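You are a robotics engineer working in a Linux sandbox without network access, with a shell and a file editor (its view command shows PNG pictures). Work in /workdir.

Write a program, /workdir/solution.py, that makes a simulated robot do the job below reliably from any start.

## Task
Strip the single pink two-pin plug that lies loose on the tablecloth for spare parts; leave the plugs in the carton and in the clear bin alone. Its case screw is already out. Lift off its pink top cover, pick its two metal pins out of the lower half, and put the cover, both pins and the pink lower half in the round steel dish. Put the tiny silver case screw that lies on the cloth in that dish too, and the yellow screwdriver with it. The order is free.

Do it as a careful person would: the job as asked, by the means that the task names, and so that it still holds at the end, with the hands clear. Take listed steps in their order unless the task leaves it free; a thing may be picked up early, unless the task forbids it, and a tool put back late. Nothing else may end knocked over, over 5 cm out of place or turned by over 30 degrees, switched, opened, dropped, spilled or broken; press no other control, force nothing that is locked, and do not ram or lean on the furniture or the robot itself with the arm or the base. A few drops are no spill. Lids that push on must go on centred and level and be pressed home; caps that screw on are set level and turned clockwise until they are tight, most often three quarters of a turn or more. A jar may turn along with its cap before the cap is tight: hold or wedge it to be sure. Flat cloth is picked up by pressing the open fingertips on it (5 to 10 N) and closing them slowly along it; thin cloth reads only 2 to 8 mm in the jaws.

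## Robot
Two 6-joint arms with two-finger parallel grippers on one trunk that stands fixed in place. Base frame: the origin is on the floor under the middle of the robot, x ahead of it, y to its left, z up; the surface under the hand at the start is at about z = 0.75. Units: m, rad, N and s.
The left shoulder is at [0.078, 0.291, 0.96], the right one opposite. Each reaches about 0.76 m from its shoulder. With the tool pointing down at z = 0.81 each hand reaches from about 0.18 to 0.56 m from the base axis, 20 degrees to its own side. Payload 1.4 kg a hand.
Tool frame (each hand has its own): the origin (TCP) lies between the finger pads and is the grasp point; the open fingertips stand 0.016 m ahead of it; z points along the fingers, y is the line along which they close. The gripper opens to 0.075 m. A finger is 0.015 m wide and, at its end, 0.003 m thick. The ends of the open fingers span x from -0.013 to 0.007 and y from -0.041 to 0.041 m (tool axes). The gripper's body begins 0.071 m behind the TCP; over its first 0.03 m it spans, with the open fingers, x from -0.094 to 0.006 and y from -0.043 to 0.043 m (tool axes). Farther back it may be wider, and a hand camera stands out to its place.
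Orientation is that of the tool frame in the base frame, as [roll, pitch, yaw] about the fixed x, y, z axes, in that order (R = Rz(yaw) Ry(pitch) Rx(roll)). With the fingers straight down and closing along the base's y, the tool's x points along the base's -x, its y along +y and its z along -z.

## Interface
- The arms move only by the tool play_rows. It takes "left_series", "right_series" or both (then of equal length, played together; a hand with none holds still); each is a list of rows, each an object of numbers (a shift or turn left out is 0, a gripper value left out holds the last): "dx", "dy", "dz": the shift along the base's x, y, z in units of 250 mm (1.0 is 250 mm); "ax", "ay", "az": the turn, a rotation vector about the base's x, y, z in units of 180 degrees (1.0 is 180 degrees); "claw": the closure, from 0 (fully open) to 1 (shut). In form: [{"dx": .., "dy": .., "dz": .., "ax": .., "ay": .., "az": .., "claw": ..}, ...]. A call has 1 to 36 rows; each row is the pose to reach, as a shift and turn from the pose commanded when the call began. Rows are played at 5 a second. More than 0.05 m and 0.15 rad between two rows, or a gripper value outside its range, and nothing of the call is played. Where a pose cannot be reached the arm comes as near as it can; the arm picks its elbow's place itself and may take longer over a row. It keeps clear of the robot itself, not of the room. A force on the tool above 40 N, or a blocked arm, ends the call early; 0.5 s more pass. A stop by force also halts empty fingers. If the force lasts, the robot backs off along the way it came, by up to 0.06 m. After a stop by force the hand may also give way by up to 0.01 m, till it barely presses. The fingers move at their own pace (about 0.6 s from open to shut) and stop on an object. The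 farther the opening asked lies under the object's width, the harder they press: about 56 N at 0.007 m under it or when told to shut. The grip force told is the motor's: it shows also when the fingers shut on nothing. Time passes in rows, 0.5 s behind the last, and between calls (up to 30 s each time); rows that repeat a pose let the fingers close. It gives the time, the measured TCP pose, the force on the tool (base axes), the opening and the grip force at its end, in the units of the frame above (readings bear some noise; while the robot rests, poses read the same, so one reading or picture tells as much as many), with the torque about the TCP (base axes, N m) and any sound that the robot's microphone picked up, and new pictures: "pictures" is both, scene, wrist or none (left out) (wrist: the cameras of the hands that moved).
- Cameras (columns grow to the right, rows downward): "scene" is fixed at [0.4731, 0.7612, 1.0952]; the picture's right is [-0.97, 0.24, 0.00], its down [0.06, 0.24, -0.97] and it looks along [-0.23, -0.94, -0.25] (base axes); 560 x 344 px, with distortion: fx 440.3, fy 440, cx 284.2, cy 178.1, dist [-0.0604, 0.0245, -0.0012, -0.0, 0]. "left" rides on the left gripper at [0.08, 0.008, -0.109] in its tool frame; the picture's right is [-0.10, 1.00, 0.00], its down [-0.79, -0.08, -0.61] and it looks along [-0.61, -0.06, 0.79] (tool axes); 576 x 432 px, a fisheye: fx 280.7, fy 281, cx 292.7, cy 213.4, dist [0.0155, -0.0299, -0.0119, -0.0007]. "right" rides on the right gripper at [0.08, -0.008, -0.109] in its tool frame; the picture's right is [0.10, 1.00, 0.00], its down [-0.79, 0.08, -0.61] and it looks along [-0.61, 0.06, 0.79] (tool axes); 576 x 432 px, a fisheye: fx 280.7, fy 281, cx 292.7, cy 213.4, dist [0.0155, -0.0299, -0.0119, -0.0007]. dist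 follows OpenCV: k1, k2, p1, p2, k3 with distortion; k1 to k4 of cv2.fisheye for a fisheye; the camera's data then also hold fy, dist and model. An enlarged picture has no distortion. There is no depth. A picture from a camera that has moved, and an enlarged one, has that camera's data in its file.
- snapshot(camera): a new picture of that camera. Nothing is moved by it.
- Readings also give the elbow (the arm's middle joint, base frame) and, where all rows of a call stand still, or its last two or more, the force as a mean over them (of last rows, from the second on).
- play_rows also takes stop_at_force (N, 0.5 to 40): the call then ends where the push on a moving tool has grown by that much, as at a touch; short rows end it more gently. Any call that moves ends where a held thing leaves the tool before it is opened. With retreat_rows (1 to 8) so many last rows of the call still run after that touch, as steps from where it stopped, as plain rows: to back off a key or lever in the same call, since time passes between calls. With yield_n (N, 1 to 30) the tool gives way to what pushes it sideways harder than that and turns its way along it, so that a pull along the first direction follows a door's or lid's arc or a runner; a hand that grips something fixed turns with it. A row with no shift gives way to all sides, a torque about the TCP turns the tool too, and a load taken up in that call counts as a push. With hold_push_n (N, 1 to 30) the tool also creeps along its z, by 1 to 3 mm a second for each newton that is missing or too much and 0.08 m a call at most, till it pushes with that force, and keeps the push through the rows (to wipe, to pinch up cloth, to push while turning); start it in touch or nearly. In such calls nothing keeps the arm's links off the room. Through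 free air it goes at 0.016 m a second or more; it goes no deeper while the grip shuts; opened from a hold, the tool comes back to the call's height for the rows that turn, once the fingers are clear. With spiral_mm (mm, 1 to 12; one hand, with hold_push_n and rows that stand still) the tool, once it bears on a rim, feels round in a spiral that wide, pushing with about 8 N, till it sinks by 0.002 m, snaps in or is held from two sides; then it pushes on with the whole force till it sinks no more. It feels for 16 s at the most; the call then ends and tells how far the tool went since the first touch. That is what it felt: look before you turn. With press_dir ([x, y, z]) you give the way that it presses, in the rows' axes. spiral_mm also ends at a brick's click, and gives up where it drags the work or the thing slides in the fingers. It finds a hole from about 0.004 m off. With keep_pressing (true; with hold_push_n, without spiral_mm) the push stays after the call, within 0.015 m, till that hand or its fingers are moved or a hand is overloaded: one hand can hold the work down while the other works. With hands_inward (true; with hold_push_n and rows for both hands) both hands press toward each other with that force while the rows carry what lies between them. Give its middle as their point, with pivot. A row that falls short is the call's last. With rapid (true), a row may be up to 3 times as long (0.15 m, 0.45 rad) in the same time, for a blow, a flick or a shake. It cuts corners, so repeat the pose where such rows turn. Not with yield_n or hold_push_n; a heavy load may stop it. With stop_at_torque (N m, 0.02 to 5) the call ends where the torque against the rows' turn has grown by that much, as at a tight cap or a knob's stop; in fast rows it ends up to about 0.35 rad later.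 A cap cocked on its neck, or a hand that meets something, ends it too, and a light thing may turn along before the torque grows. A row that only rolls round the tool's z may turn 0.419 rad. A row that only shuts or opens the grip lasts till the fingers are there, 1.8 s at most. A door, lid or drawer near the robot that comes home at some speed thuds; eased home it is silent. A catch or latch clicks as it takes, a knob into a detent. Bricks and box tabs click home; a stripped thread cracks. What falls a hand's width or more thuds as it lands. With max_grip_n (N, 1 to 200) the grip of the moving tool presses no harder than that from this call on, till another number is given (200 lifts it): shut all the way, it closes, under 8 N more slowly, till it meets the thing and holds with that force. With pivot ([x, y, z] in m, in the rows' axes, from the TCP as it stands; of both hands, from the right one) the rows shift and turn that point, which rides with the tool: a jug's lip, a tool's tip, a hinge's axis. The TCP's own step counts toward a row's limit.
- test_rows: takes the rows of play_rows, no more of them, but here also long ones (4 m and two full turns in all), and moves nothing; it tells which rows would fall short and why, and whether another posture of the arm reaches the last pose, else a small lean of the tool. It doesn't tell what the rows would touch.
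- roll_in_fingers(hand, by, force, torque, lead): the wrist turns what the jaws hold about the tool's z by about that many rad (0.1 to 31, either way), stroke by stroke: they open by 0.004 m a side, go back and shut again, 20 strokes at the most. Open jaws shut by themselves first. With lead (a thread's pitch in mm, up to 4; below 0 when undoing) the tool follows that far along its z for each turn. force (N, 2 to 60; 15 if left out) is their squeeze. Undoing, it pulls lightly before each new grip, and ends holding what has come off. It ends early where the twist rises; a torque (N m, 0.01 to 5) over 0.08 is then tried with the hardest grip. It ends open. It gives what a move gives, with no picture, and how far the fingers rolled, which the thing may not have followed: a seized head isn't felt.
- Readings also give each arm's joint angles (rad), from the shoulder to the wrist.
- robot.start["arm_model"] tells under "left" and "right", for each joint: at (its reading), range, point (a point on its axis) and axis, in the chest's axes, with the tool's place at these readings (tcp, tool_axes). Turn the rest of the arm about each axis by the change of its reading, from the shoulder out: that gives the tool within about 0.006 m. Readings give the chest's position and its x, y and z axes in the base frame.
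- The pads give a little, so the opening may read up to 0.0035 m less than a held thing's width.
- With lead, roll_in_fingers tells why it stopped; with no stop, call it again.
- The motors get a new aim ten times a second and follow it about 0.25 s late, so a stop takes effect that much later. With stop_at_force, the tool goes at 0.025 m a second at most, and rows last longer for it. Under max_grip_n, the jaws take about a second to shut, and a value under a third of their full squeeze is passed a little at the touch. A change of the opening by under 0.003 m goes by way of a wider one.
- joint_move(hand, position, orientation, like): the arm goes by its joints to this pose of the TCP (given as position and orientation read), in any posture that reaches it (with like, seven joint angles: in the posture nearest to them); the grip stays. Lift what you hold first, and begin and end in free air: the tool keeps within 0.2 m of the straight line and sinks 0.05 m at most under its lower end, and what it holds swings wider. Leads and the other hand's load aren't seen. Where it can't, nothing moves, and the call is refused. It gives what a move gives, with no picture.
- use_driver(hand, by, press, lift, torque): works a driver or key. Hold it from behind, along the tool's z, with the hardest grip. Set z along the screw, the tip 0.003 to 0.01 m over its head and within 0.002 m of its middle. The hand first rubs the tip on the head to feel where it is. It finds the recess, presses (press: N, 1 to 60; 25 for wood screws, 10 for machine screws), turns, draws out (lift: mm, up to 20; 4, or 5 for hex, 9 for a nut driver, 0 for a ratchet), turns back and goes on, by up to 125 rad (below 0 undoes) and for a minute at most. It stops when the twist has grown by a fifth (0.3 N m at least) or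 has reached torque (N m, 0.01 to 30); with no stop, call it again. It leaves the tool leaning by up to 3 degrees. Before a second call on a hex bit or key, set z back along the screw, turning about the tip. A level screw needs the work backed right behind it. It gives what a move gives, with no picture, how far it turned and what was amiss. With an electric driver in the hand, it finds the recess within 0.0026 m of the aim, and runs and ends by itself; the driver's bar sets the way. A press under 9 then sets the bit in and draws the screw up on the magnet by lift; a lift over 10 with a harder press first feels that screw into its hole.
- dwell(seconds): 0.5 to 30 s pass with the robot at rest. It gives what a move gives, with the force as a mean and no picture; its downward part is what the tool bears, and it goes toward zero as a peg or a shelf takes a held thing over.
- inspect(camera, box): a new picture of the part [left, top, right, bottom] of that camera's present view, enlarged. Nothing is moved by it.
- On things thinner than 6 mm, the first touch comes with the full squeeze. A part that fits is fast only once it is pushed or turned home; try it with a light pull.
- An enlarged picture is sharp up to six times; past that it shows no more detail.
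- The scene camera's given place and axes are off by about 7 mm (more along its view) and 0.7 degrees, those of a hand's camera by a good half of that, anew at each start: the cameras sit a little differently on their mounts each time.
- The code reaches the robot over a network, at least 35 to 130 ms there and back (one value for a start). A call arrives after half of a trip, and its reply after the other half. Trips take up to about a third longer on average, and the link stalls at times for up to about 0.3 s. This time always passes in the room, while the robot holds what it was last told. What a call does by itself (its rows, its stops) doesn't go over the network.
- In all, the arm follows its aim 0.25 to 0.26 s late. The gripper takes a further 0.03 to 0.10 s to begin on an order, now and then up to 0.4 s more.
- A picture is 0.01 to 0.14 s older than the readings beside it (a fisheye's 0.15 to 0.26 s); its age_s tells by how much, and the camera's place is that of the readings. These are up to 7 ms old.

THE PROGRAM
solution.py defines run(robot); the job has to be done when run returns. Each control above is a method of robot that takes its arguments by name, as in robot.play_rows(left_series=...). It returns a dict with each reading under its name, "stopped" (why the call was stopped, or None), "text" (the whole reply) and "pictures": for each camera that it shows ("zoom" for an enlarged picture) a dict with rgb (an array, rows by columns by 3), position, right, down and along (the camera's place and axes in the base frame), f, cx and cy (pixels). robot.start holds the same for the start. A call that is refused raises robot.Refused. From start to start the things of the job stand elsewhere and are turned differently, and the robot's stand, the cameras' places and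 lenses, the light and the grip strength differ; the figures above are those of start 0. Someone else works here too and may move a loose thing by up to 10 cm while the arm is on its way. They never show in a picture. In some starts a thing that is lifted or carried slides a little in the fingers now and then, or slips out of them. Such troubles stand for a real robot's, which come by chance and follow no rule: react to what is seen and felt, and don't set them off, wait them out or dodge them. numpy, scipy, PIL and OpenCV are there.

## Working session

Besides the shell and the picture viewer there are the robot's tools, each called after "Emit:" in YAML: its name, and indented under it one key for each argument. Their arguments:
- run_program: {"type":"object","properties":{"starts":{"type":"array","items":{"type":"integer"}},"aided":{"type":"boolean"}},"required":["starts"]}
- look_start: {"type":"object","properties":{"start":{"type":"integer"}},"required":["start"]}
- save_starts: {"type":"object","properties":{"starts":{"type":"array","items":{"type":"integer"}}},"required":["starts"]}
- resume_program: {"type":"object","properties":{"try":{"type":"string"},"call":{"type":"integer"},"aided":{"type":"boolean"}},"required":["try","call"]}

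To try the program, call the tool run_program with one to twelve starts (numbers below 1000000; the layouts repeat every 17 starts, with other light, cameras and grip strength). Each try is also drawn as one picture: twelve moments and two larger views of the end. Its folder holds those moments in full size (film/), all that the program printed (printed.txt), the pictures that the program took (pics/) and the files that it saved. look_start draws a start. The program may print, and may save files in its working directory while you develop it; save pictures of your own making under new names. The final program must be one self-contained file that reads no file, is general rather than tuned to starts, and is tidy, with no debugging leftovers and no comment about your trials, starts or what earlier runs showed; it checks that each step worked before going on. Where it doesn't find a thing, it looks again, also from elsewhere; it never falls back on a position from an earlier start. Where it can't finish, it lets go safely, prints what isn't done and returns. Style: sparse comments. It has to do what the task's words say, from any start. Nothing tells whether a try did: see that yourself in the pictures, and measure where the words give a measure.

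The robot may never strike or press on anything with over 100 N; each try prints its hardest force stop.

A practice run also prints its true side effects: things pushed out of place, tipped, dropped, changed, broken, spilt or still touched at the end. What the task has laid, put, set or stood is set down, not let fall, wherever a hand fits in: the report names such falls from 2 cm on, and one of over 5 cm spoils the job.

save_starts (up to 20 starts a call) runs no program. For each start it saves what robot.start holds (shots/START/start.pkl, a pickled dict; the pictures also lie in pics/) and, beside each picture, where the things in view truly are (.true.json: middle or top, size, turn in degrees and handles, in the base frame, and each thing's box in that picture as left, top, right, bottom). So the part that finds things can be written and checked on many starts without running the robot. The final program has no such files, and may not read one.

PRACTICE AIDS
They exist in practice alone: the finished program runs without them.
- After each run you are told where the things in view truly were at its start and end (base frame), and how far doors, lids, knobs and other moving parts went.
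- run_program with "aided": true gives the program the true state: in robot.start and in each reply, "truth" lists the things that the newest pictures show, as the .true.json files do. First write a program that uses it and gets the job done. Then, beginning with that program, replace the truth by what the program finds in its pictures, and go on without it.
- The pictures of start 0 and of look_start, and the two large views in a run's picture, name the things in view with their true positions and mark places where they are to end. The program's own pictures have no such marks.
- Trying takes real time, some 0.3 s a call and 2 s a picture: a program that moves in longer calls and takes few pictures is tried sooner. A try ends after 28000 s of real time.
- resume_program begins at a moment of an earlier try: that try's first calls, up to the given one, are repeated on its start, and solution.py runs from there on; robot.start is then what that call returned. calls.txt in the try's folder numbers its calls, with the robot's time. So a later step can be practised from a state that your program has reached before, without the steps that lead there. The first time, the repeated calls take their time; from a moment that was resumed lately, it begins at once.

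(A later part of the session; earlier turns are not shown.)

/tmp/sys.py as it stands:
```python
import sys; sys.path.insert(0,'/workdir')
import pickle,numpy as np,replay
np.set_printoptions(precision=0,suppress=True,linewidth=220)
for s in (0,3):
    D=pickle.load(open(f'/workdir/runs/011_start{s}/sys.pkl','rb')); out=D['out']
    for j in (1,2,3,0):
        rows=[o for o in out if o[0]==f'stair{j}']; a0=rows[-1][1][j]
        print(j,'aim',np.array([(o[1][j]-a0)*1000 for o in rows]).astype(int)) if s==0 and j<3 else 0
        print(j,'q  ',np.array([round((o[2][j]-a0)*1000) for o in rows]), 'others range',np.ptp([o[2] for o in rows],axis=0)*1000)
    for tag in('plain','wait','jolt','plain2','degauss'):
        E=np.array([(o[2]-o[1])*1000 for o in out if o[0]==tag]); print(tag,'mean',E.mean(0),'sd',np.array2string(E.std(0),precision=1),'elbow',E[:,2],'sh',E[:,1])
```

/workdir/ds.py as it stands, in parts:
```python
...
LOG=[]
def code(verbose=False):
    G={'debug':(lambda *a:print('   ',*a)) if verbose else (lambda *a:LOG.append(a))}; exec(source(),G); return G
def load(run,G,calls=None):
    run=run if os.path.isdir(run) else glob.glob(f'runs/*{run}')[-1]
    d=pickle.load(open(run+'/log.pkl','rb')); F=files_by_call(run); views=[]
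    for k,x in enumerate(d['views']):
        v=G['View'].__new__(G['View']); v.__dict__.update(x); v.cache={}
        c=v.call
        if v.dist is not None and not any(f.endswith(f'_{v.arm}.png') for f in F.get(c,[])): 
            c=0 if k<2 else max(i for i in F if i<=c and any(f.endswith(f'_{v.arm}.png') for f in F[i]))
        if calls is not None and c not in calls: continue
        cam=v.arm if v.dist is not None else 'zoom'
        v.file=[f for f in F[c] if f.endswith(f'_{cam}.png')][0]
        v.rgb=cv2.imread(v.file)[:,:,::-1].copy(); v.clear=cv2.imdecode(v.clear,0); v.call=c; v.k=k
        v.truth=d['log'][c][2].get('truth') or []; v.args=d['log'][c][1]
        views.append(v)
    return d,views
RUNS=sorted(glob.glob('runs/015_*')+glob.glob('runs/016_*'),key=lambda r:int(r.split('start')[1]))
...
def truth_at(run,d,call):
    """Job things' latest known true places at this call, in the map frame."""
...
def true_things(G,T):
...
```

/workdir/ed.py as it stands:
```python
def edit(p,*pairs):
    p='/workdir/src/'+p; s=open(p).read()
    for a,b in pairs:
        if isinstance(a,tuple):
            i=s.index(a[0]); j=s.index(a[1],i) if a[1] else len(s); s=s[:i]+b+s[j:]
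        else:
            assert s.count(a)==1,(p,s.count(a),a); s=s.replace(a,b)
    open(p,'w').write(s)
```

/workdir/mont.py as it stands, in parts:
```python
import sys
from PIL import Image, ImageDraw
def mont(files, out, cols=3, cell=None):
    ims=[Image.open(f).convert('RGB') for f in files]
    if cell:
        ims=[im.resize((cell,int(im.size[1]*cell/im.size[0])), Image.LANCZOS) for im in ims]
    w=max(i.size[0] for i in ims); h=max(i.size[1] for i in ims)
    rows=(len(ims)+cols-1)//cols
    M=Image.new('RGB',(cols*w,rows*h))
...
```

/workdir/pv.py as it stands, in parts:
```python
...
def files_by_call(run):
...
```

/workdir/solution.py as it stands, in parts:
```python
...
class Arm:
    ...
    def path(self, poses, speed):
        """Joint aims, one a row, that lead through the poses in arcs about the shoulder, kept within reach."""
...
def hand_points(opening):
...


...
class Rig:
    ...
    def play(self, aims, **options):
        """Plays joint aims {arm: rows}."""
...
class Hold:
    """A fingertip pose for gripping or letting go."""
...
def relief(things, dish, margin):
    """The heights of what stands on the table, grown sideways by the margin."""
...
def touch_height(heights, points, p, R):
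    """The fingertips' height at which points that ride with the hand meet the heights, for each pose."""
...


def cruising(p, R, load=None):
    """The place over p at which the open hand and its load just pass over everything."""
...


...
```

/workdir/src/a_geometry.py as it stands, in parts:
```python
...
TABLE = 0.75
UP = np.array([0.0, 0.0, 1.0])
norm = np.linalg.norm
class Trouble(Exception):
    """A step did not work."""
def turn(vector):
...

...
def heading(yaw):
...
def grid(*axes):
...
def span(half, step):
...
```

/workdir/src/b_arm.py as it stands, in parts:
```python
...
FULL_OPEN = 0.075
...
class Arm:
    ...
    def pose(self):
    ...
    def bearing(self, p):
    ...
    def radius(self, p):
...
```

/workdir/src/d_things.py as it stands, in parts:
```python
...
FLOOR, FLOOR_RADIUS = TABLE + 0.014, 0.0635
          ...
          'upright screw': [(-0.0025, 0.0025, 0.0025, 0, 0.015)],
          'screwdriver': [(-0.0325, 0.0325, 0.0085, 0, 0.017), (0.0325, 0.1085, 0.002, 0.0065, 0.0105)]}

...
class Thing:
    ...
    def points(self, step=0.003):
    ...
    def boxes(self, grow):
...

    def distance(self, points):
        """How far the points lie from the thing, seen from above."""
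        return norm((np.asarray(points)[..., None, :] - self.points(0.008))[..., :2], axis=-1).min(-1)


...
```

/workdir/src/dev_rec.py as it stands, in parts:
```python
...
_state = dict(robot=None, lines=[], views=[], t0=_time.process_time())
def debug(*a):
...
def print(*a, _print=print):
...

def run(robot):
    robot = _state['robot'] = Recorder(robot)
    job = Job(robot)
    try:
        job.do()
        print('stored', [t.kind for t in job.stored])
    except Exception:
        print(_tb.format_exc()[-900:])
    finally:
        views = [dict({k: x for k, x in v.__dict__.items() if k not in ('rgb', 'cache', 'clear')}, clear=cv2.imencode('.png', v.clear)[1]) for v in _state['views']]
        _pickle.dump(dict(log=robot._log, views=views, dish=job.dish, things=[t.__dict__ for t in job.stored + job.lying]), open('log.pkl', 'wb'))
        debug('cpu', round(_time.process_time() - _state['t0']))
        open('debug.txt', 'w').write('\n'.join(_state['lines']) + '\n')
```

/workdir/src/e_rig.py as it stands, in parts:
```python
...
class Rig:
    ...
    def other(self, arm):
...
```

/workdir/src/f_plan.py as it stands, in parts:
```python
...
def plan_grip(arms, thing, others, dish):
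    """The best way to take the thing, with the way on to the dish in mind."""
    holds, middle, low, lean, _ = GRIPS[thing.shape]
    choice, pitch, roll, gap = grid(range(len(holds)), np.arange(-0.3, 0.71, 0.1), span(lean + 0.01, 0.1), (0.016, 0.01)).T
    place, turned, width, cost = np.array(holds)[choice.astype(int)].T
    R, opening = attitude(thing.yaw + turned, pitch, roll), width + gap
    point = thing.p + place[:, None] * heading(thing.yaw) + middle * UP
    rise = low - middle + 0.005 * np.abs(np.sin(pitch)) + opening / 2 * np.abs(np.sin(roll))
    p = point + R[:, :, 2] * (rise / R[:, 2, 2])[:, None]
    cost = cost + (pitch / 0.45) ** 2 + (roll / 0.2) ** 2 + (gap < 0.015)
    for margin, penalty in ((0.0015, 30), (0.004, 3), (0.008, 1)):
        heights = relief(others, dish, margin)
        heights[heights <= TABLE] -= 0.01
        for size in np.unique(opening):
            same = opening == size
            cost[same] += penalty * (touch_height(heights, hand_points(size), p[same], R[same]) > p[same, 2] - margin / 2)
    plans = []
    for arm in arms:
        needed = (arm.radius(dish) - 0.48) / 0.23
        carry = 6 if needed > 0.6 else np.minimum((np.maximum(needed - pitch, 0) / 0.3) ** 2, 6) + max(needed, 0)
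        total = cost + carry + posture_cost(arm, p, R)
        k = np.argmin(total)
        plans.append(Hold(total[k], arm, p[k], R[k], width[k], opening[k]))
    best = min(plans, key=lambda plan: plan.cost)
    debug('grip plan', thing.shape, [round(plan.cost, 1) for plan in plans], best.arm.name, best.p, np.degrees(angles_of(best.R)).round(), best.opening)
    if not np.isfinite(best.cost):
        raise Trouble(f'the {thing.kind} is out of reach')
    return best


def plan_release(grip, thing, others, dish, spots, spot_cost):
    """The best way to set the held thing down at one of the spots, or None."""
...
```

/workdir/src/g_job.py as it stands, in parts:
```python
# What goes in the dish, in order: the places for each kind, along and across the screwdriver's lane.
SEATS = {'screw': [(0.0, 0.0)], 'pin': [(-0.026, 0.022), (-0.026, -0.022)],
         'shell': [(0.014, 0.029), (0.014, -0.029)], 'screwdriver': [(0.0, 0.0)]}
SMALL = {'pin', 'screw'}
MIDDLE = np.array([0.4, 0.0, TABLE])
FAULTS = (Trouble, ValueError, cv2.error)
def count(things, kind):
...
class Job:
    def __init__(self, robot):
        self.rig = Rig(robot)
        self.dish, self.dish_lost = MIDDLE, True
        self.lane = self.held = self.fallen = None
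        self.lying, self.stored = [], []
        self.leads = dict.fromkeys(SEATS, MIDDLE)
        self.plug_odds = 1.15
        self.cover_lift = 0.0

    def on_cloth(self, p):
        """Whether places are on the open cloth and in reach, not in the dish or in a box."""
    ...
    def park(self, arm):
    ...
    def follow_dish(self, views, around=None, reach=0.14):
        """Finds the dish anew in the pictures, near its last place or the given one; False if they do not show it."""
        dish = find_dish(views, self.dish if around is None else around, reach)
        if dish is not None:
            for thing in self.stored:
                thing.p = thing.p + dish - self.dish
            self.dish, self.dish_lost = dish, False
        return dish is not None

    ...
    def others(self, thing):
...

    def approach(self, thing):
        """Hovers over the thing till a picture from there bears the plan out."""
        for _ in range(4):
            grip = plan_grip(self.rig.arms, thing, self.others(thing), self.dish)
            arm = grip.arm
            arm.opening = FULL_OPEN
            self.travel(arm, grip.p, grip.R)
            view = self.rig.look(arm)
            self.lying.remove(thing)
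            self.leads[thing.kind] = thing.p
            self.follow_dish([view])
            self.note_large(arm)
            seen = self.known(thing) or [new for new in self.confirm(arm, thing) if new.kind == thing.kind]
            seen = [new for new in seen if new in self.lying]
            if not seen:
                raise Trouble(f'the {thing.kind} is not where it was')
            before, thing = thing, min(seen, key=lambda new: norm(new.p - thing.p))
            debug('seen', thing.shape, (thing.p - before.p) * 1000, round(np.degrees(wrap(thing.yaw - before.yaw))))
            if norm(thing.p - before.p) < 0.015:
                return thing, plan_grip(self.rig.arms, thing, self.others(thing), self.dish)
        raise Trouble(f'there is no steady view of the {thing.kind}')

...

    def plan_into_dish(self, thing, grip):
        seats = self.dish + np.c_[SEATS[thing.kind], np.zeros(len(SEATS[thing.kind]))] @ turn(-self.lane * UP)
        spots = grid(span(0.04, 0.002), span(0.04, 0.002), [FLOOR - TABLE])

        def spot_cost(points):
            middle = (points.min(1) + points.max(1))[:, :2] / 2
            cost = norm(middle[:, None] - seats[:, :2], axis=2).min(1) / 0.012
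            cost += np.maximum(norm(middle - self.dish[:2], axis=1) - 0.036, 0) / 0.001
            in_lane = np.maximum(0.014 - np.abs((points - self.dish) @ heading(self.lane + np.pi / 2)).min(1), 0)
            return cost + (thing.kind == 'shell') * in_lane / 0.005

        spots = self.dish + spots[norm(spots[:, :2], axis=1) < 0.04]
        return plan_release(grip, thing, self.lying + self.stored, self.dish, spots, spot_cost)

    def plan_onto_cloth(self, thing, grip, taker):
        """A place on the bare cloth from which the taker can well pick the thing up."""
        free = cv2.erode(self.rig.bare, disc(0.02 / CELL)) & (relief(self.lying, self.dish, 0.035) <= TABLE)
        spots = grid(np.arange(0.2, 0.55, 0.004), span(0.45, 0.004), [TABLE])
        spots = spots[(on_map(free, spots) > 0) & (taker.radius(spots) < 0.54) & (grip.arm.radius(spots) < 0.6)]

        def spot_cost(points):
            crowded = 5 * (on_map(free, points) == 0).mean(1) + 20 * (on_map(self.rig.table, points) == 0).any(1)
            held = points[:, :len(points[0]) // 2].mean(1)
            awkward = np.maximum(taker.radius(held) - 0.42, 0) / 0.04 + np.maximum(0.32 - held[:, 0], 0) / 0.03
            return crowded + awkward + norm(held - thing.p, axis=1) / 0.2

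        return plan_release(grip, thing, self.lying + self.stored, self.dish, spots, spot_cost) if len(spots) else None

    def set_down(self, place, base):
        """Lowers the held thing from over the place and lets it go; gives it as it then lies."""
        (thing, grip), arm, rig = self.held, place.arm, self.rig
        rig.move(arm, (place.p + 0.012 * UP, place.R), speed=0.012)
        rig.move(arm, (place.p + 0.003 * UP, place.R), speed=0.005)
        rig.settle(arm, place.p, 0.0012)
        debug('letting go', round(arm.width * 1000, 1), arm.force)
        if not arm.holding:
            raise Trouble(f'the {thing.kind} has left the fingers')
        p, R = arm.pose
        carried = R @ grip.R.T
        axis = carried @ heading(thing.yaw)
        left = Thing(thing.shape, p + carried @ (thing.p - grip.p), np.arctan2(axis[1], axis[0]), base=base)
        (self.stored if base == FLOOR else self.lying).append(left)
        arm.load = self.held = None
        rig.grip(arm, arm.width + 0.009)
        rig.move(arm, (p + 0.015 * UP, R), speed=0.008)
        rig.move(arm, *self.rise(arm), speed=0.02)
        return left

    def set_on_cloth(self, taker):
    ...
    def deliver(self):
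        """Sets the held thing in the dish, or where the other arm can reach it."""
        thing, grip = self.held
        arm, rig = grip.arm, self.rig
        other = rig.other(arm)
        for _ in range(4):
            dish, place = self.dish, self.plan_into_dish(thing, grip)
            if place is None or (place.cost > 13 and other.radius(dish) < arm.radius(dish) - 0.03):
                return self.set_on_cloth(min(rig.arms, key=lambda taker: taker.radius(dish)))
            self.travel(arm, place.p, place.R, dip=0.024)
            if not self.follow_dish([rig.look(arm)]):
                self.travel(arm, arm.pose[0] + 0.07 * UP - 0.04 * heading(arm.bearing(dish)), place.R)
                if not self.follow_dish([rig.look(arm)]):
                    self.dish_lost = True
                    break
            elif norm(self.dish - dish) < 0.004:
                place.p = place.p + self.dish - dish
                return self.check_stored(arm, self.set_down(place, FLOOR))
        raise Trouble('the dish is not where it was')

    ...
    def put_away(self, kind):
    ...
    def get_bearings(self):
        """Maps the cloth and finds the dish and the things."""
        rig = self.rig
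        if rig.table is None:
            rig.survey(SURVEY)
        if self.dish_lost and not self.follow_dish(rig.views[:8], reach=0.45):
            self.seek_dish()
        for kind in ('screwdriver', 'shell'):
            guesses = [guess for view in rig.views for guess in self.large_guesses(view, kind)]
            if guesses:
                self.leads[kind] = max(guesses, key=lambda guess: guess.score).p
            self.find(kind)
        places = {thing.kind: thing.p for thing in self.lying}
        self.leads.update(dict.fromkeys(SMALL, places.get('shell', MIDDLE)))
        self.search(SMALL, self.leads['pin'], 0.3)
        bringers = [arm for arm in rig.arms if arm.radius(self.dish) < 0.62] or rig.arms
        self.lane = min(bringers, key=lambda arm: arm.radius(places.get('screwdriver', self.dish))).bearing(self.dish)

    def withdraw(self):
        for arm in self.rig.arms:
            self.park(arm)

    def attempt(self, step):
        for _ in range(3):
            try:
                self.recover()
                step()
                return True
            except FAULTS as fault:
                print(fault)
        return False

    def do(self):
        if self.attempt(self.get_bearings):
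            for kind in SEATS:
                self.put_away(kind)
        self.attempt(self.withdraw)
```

```bash
cd /workdir; cp -r src src_020; python3 - <<'EOF'
from ed import edit
edit('g_job.py',
(("# What goes in the dish","SMALL ="),'''# What goes in the dish, in order: the places for each kind, along and across the screwdriver's lane.
SEATS = {'screw': [(0.004, 0.0)], 'pin': [(0.027, 0.011), (0.027, -0.011)],
         'shell': [(-0.002, 0.032), (-0.002, -0.032)], 'screwdriver': [(0.0, 0.0)]}
'''),
("        self.lane = self.held = self.fallen = None\n","        self.lane, self.held, self.fallen = 0.0, None, None\n"),
(("    def plan_into_dish(","    def plan_onto_cloth("),'''    def plan_into_dish(self, thing, grip):
        """The best way to set the held thing in the dish; None if the other arm had better take it over."""
        seats = self.dish + np.c_[SEATS[thing.kind], np.zeros(len(SEATS[thing.kind]))] @ turn(-self.lane * UP)
        spots = grid(span(0.038, 0.002), span(0.038, 0.002), [FLOOR - TABLE])

        def spot_cost(points):
            middle = (points.min(1) + points.max(1))[:, :2] / 2
            cost = norm(middle[:, None] - seats[:, :2], axis=2).min(1) / 0.012
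            cost += np.maximum(norm(middle - self.dish[:2], axis=1) - 0.034, 0) / 0.001
            in_lane = np.maximum(0.016 - np.abs((points - self.dish) @ heading(self.lane + np.pi / 2)).min(1), 0)
            return cost + (thing.kind == 'shell') * in_lane / 0.005

        spots = self.dish + spots[norm(spots[:, :2], axis=1) < 0.038]
        place = plan_release(grip, thing, self.lying + self.stored, self.dish, spots, spot_cost)
        nearer = self.rig.other(grip.arm).radius(self.dish) < grip.arm.radius(self.dish) - 0.03
        return None if place is None or (place.cost > 13 and nearer) else place

    def choose_lane(self):
        """Keeps the line free along which the screwdriver is likely to be laid in the dish."""
        self.lane = self.nearer_arm().bearing(self.dish)
        for thing in [thing for thing in self.lying if thing.kind == 'screwdriver']:
            grip = plan_grip(self.rig.arms, thing, self.others(thing), self.dish)
            place = grip and self.plan_into_dish(thing, grip)
            if place is not None:
                self.lane = thing.carried(grip, place.p, place.R, FLOOR).yaw

    def nearer_arm(self):
        return min(self.rig.arms, key=lambda arm: arm.radius(self.dish))

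'''),
('''        carried = R @ grip.R.T
        axis = carried @ heading(thing.yaw)
        left = Thing(thing.shape, p + carried @ (thing.p - grip.p), np.arctan2(axis[1], axis[0]), base=base)
''','''        left = thing.carried(grip, p, R, base)
'''),
('''        other = rig.other(arm)
        for _ in range(4):''','''        for _ in range(4):'''),
('''            if place is None or (place.cost > 13 and other.radius(dish) < arm.radius(dish) - 0.03):
                return self.set_on_cloth(min(rig.arms, key=lambda taker: taker.radius(dish)))
''','''            if place is None:
                return self.set_on_cloth(self.nearer_arm())
'''),
('''        bringers = [arm for arm in rig.arms if arm.radius(self.dish) < 0.62] or rig.arms
        self.lane = min(bringers, key=lambda arm: arm.radius(places.get('screwdriver', self.dish))).bearing(self.dish)
''','''        self.choose_lane()
'''),
('''            grip = plan_grip(self.rig.arms, thing, self.others(thing), self.dish)
            arm = grip.arm
            arm.opening = FULL_OPEN
''','''            grip = self.plan_take(thing)
            arm = grip.arm
            arm.opening = FULL_OPEN
'''),
("                return thing, plan_grip(self.rig.arms, thing, self.others(thing), self.dish)","                return thing, self.plan_take(thing)"),
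('''    def approach(self, thing):''','''    def plan_take(self, thing):
        grip = plan_grip(self.rig.arms, thing, self.others(thing), self.dish)
        if grip is None:
            raise Trouble(f'the {thing.kind} is out of reach')
        return grip

    def approach(self, thing):'''),
)
edit('f_plan.py',('''    if not np.isfinite(best.cost):
        raise Trouble(f'the {thing.kind} is out of reach')
    return best
''','''    return best if np.isfinite(best.cost) else None
'''),('with the way on to the dish in mind."""','with the way on to the dish in mind; or None."""'))
edit('d_things.py',('''    def distance(self, points):''','''    def carried(self, grip, p, R, base):
        """The thing as it lies on the base, once the fingers have taken it from the grip to this pose."""
        change = R @ grip.R.T
        axis = change @ heading(self.yaw)
        return Thing(self.shape, p + change @ (self.p - grip.p), np.arctan2(axis[1], axis[0]), base=base)

    def distance(self, points):'''))
EOF
cat > dry.py <<'EOF'
"""plan-only walk through the job on the true layouts"""
import sys,pickle,cv2,numpy as np,glob
from ds import *
from pv import files_by_call
G=code()
def start_of(run,d):
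    r=dict(d['log'][0][2]); F=files_by_call(run)
    r['pictures']={c:dict(p,rgb=cv2.imread(f)[:,:,::-1].copy()) for (c,p),f in zip(r['pictures'].items(),F[0])}
    return r
class R: pass
ims=[]
for run in RUNS[int(sys.argv[1])::2]:
    d=pickle.load(open(run+'/log.pkl','rb')); T=truth_at(run,d,0); robot=R(); robot.start=start_of(run,d)
    job=G['Job'](robot); job.lying=true_things(G,T); job.dish=np.r_[[t for t in T if 'dish' in t['name']][0]['p'][:2],0.75]
    job.choose_lane(); out=[]; im=np.full((300,300,3),255,np.uint8); cv2.circle(im,(150,150),127,(0,0,0)); cv2.circle(im,(150,150),80,(200,200,200))
    for kind in G['SEATS']:
        while G['count'](job.lying,kind):
            t=[t for t in job.lying if t.kind==kind][-1]; grip=job.plan_take(t); job.lying.remove(t)
            if t.shape=='plug': job.lying.append(G['Thing']('shell',t.p,t.yaw)); t=G['Thing']('shell',t.p,t.yaw,base=0.758)
            place=job.plan_into_dish(t,grip)
            if place is None: out.append(kind[:6]+' RELAY'); continue
            left=t.carried(grip,place.p,place.R,0.764); job.stored.append(left)
            out.append(f"{grip.arm.name[0]}{grip.cost:.0f}+{place.cost:.0f}"+(f" fall {LOG[-1][1][-1]} off lane {np.degrees(G['wrap'](left.yaw-job.lane)):.0f} {LOG[-1][1][2]}" if kind=='screwdriver' else ''))
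            for b in left.boxes(0):
                u=((b-job.dish)@G['turn'](job.lane*G['UP']))[:,:2]*2000+150; cv2.polylines(im,[cv2.convexHull(np.int32(u))],True,(255,0,0))
    n=int(run.split('start')[1])%17; print(n,' '.join(out),flush=True); cv2.putText(im,str(n),(3,14),0,0.5,(0,0,255)); cv2.imwrite(f'/tmp/dry{n:02}.png',im)
EOF
(python3 dry.py 0 > /tmp/d0.txt 2>&1 & python3 dry.py 1 > /tmp/d1.txt 2>&1; wait); cat /tmp/d0.txt /tmp/d1.txt | sort -n | cut -c1-200; python3 mont.py /tmp/m.png 6 220 /tmp/dry*.png
```

```text
0 r0+0 l1+0 r1+1 r0+2 r0+1 l1+6 fall 9.3 off lane 5 [-144.    4.   14.]
1 r1+0 r0+0 r0+1 r0+2 r0+3 r2+5 fall 10.4 off lane 8 [35. 17. -4.]
2 r2+0 r1+0 l2+3 l2+3 l2+5 l2+8 fall 10.9 off lane 1 [-154.    4.   21.]
3 r0+0 l1+2 r1+1 r0+2 r0+2 r1+4 fall 9.1 off lane -7 [-25.  28.  -3.]
4 r0+0 r0+0 r1+1 r0+2 r0+2 l1+4 fall 10.0 off lane -7 [-51.  31.  -0.]
5 r1+0 r1+0 l1+3 r0+2 r0+2 r1+5 fall 8.9 off lane -7 [-25.  39.  -0.]
6 r1+0 r0+0 r1+0 r0+2 r0+2 r2+12 fall 18.4 off lane 0 [32. 40. 22.]
7 r0+0 l1+0 l0+1 l0+2 l0+3 l0+5 fall 9.2 off lane 5 [ 57. -11.  -3.]
8 l1+0 l1+0 l0+0 l0+2 l0+3 l0+4 fall 8.1 off lane -1 [-27.  15.  -1.]
9 r0+0 r0+0 r0+1 r0+2 r0+2 l2+4 fall 8.9 off lane -14 [-53.  36.  -0.]
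10 r0+0 r0+0 r0+1 r0+2 r0+3 l2+4 fall 9.2 off lane -4 [-58.  38.  -0.]
11 r0+0 r0+0 l1+3 r0+2 r0+3 l1+5 fall 9.9 off lane -11 [-58.  31.   0.]
12 r0+0 r0+0 l1+0 l0+3 l0+3 l1+5 fall 10.0 off lane 2 [44. -2. -7.]
13 r0+0 r0+0 r0+1 r0+2 r0+2 l1+6 fall 9.2 off lane 7 [-140.    6.   13.]
14 r0+0 r0+0 r0+1 r0+3 r0+3 r2+4 fall 9.0 off lane 7 [38. 18.  2.]
15 r0+0 r0+0 r0+1 r0+2 r0+2 r1+5 fall 9.4 off lane -2 [-46.  32.  -8.]
16 r0+0 r0+0 r0+1 r0+2 r0+2 l2+7 fall 10.1 off lane 1 [-147.    2.   16.]
```

View /tmp/m.png

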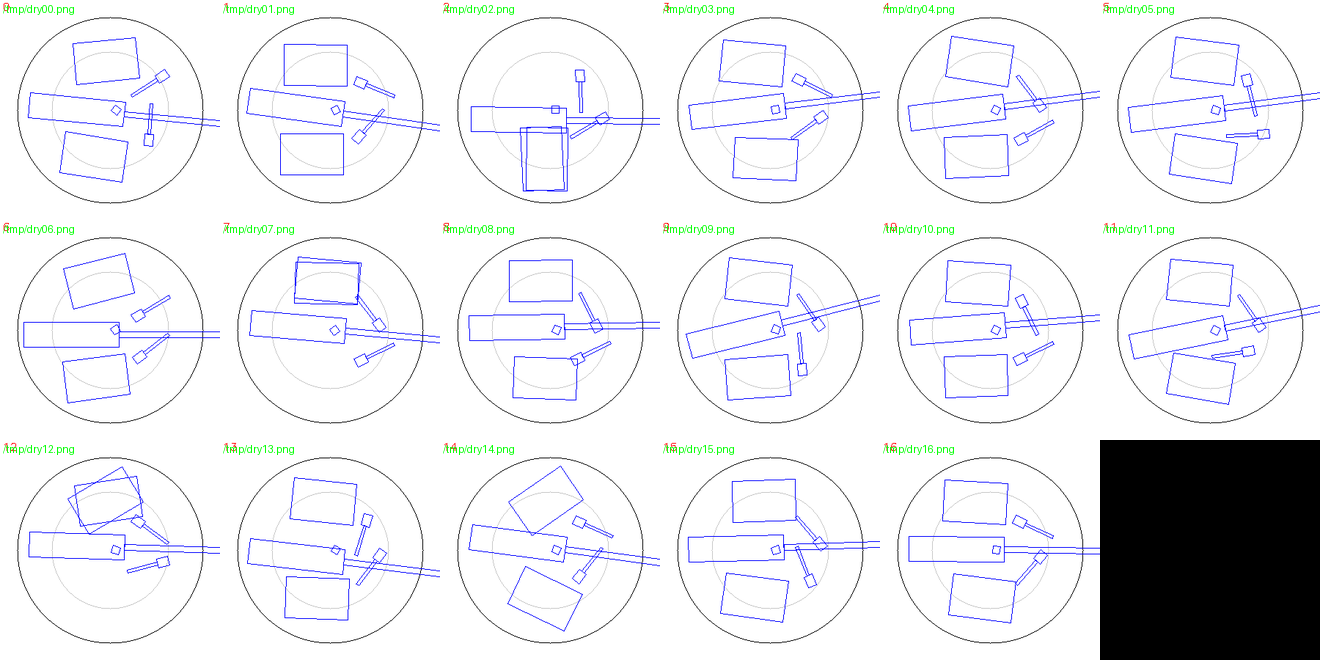

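```bash
cd /workdir; python3 - <<'EOF'
from ed import edit
edit('g_job.py',
("""        spots = grid(span(0.038, 0.002), span(0.038, 0.002), [FLOOR - TABLE])
""","""        for other in self.stored:
            if other.kind == thing.kind:
                seats = np.delete(seats, np.argmin(other.distance(seats)), 0)
        spots = grid(span(0.038, 0.002), span(0.038, 0.002), [FLOOR - TABLE])
"""),
("'screw': [(0.004, 0.0)]","'screw': [(0.006, 0.0)]"),
("[(-0.002, 0.032), (-0.002, -0.032)]","[(-0.004, 0.032), (-0.004, -0.032)]"),
(("    def withdraw(self):",None),'''    def withdraw(self):
        for arm in self.rig.arms:
            self.park(arm)

    def let_go(self):
        """The last resort: lowers what is still held straight down and opens the hand."""
        grip = self.held[1]
        p, R = grip.arm.pose
        heights = relief(self.lying + self.stored, self.dish, 0.005)
        p[2] = touch_height(heights, np.r_[grip.arm.load, hand_points(grip.opening)], p, R)
        self.set_down(Hold(0, grip.arm, p, R, grip.width, grip.opening), TABLE)

    def attempt(self, *steps):
        for _ in range(3):
            try:
                for step in steps:
                    step()
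                return True
            except FAULTS as fault:
                print(fault)
        return False

    def do(self):
        if self.attempt(self.recover, self.get_bearings):
            for kind in SEATS:
                self.put_away(kind)
        if not self.attempt(self.recover, self.withdraw) and self.held is not None:
            self.attempt(self.let_go)
            self.attempt(self.recover, self.withdraw)

    def report(self):
        missing = [name for kind, names in NAMES.items() for name in names[count(self.stored, kind):]]
        return 'Not in the dish: ' + ', '.join(missing) if missing else 'Everything is in the dish.'


def run(robot):
    job = Job(robot)
    job.do()
    print(job.report())
'''),
("SMALL = {","""NAMES = {'screw': ['the case screw'], 'pin': ['one pin', 'a second pin'],
         'shell': ['the cover', 'the lower half'], 'screwdriver': ['the screwdriver']}
SMALL = {"""),
)
edit('dev_rec.py',
("        print('stored', [t.kind for t in job.stored])","        print(job.report())"),
("def run(robot):",'''_deliver, _approach = Job.deliver, Job.approach
def _chance(what):
    left = _state.setdefault('faults', list(DEV_FAULTS))
    if what in left:
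        left.remove(what); debug('INJECT', what)
        return True
    return False
def _rng():
    return _state.setdefault('rng', np.random.default_rng(int(abs(_state['robot'].start['left_position'][0]) * 1e4)))
def _deliver_with_faults(self):
    thing, grip = self.held
    arm, rig = grip.arm, self.rig
    for name, part in (('drop', _rng().uniform(0, 0.45)), ('dishdrop', _rng().uniform(0.8, 1.0))):
        if _chance(f'{name} {thing.kind}'):
            place = self.plan_into_dish(thing, grip) or grip
            self.park(rig.other(arm))
            aims = arm.path([(cruising(place.p, place.R, arm.load), place.R)], 0.03)
            rig.play({arm: aims[:int(part * len(aims)) + 1]})
            rig.grip(arm, arm.width + 0.012)
            rig.grip(arm, 0.0)
            arm.aim, arm.astray = arm.q, True
            raise Trouble('injected slip')
    if _chance('move dish'):
        d = _rng().uniform(0.05, 0.1) * heading(_rng().uniform(0, 6.28))
        self.dish = self.dish + d
        for t in self.stored: t.p = t.p + d
    return _deliver(self)
def _approach_with_faults(self, thing):
    if _chance(f'move {thing.kind}'):
        for _ in range(50):
            p = thing.p + _rng().uniform(0.03, 0.1) * heading(_rng().uniform(0, 6.28))
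            if self.on_cloth(p) and norm(p - self.dish) > 0.12 and p[0] > 0.27 and min(a.radius(p) for a in self.rig.arms) < 0.58:
                thing.p = p
                break
    return _approach(self, thing)
Job.deliver, Job.approach = _deliver_with_faults, _approach_with_faults


def run(robot):'''))
EOF
cat > build.sh <<'EOF'
#!/bin/sh
# build.sh [1=dev looks] ["fault", ...]
cd /workdir && cat src/[a-z]_*.py src/dev_rec.py > solution.py && echo "DEV_LOOKS = ${1:-0}" >> solution.py && echo "DEV_FAULTS = [$2]" >> solution.py && python3 -m py_compile solution.py
EOF
./build.sh; (python3 dry.py 0 > /tmp/d0.txt 2>&1 & python3 dry.py 1 > /tmp/d1.txt 2>&1; wait); cat /tmp/d0.txt /tmp/d1.txt | sort -n | cut -c1-200; python3 mont.py /tmp/m.png 6 160 /tmp/dry*.png
```

```text
0 r0+0 l1+0 r1+1 r0+1 r0+1 l1+6 fall 8.8 off lane 9 [-140.    6.   13.]
1 r1+0 r0+0 r0+1 r0+2 r0+2 r2+4 fall 8.9 off lane 3 [30. 16. -3.]
2 r2+0 r1+0 l2+3 l2+3 l2+4 l2+8 fall 10.0 off lane 1 [-154.    4.   22.]
3 r0+0 l1+2 r1+1 r0+2 r0+2 r1+4 fall 8.1 off lane -11 [-28.  26.  -5.]
4 r0+0 r0+0 r1+1 r0+2 r0+2 l1+4 fall 8.6 off lane -1 [-44.  31.  -2.]
5 r1+0 r1+0 l1+3 r0+1 r0+2 r1+4 fall 8.3 off lane -7 [-25.  37.   1.]
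6 r1+0 r0+0 r1+1 r0+2 r0+3 r2+12 fall 18.4 off lane 0 [32. 40. 22.]
7 r0+0 l1+0 l0+1 l0+2 l0+3 l0+5 fall 8.5 off lane -8 [44. -8. -6.]
8 l1+0 l1+0 l0+0 l0+2 l0+2 l0+4 fall 8.1 off lane -3 [-29.  15.  -0.]
9 r0+0 r0+0 r0+1 r0+2 r0+2 l2+4 fall 9.1 off lane 2 [-36.  35.  -1.]
10 r0+0 r0+0 r0+2 r0+1 r0+3 l2+4 fall 8.2 off lane 4 [-50.  37.   1.]
11 r0+0 r0+0 l1+3 r0+1 r0+2 l1+4 fall 9.5 off lane -5 [-52.  29.   1.]
12 r0+0 r0+0 l1+1 l0+3 l0+5 l1+5 fall 8.3 off lane -5 [38. -3. -8.]
13 r0+0 r0+0 r0+1 r0+2 r0+2 l1+6 fall 8.7 off lane 14 [-134.    4.   15.]
14 r0+0 r0+0 r0+1 r0+2 r0+3 r2+4 fall 9.3 off lane 1 [32. 22.  0.]
15 r0+0 r0+0 r0+1 r0+2 r0+2 r1+4 fall 8.0 off lane -6 [-51.  32.  -5.]
16 r0+0 r0+0 r0+1 r0+2 r0+2 l2+7 fall 9.8 off lane 3 [-145.    2.   17.]
```

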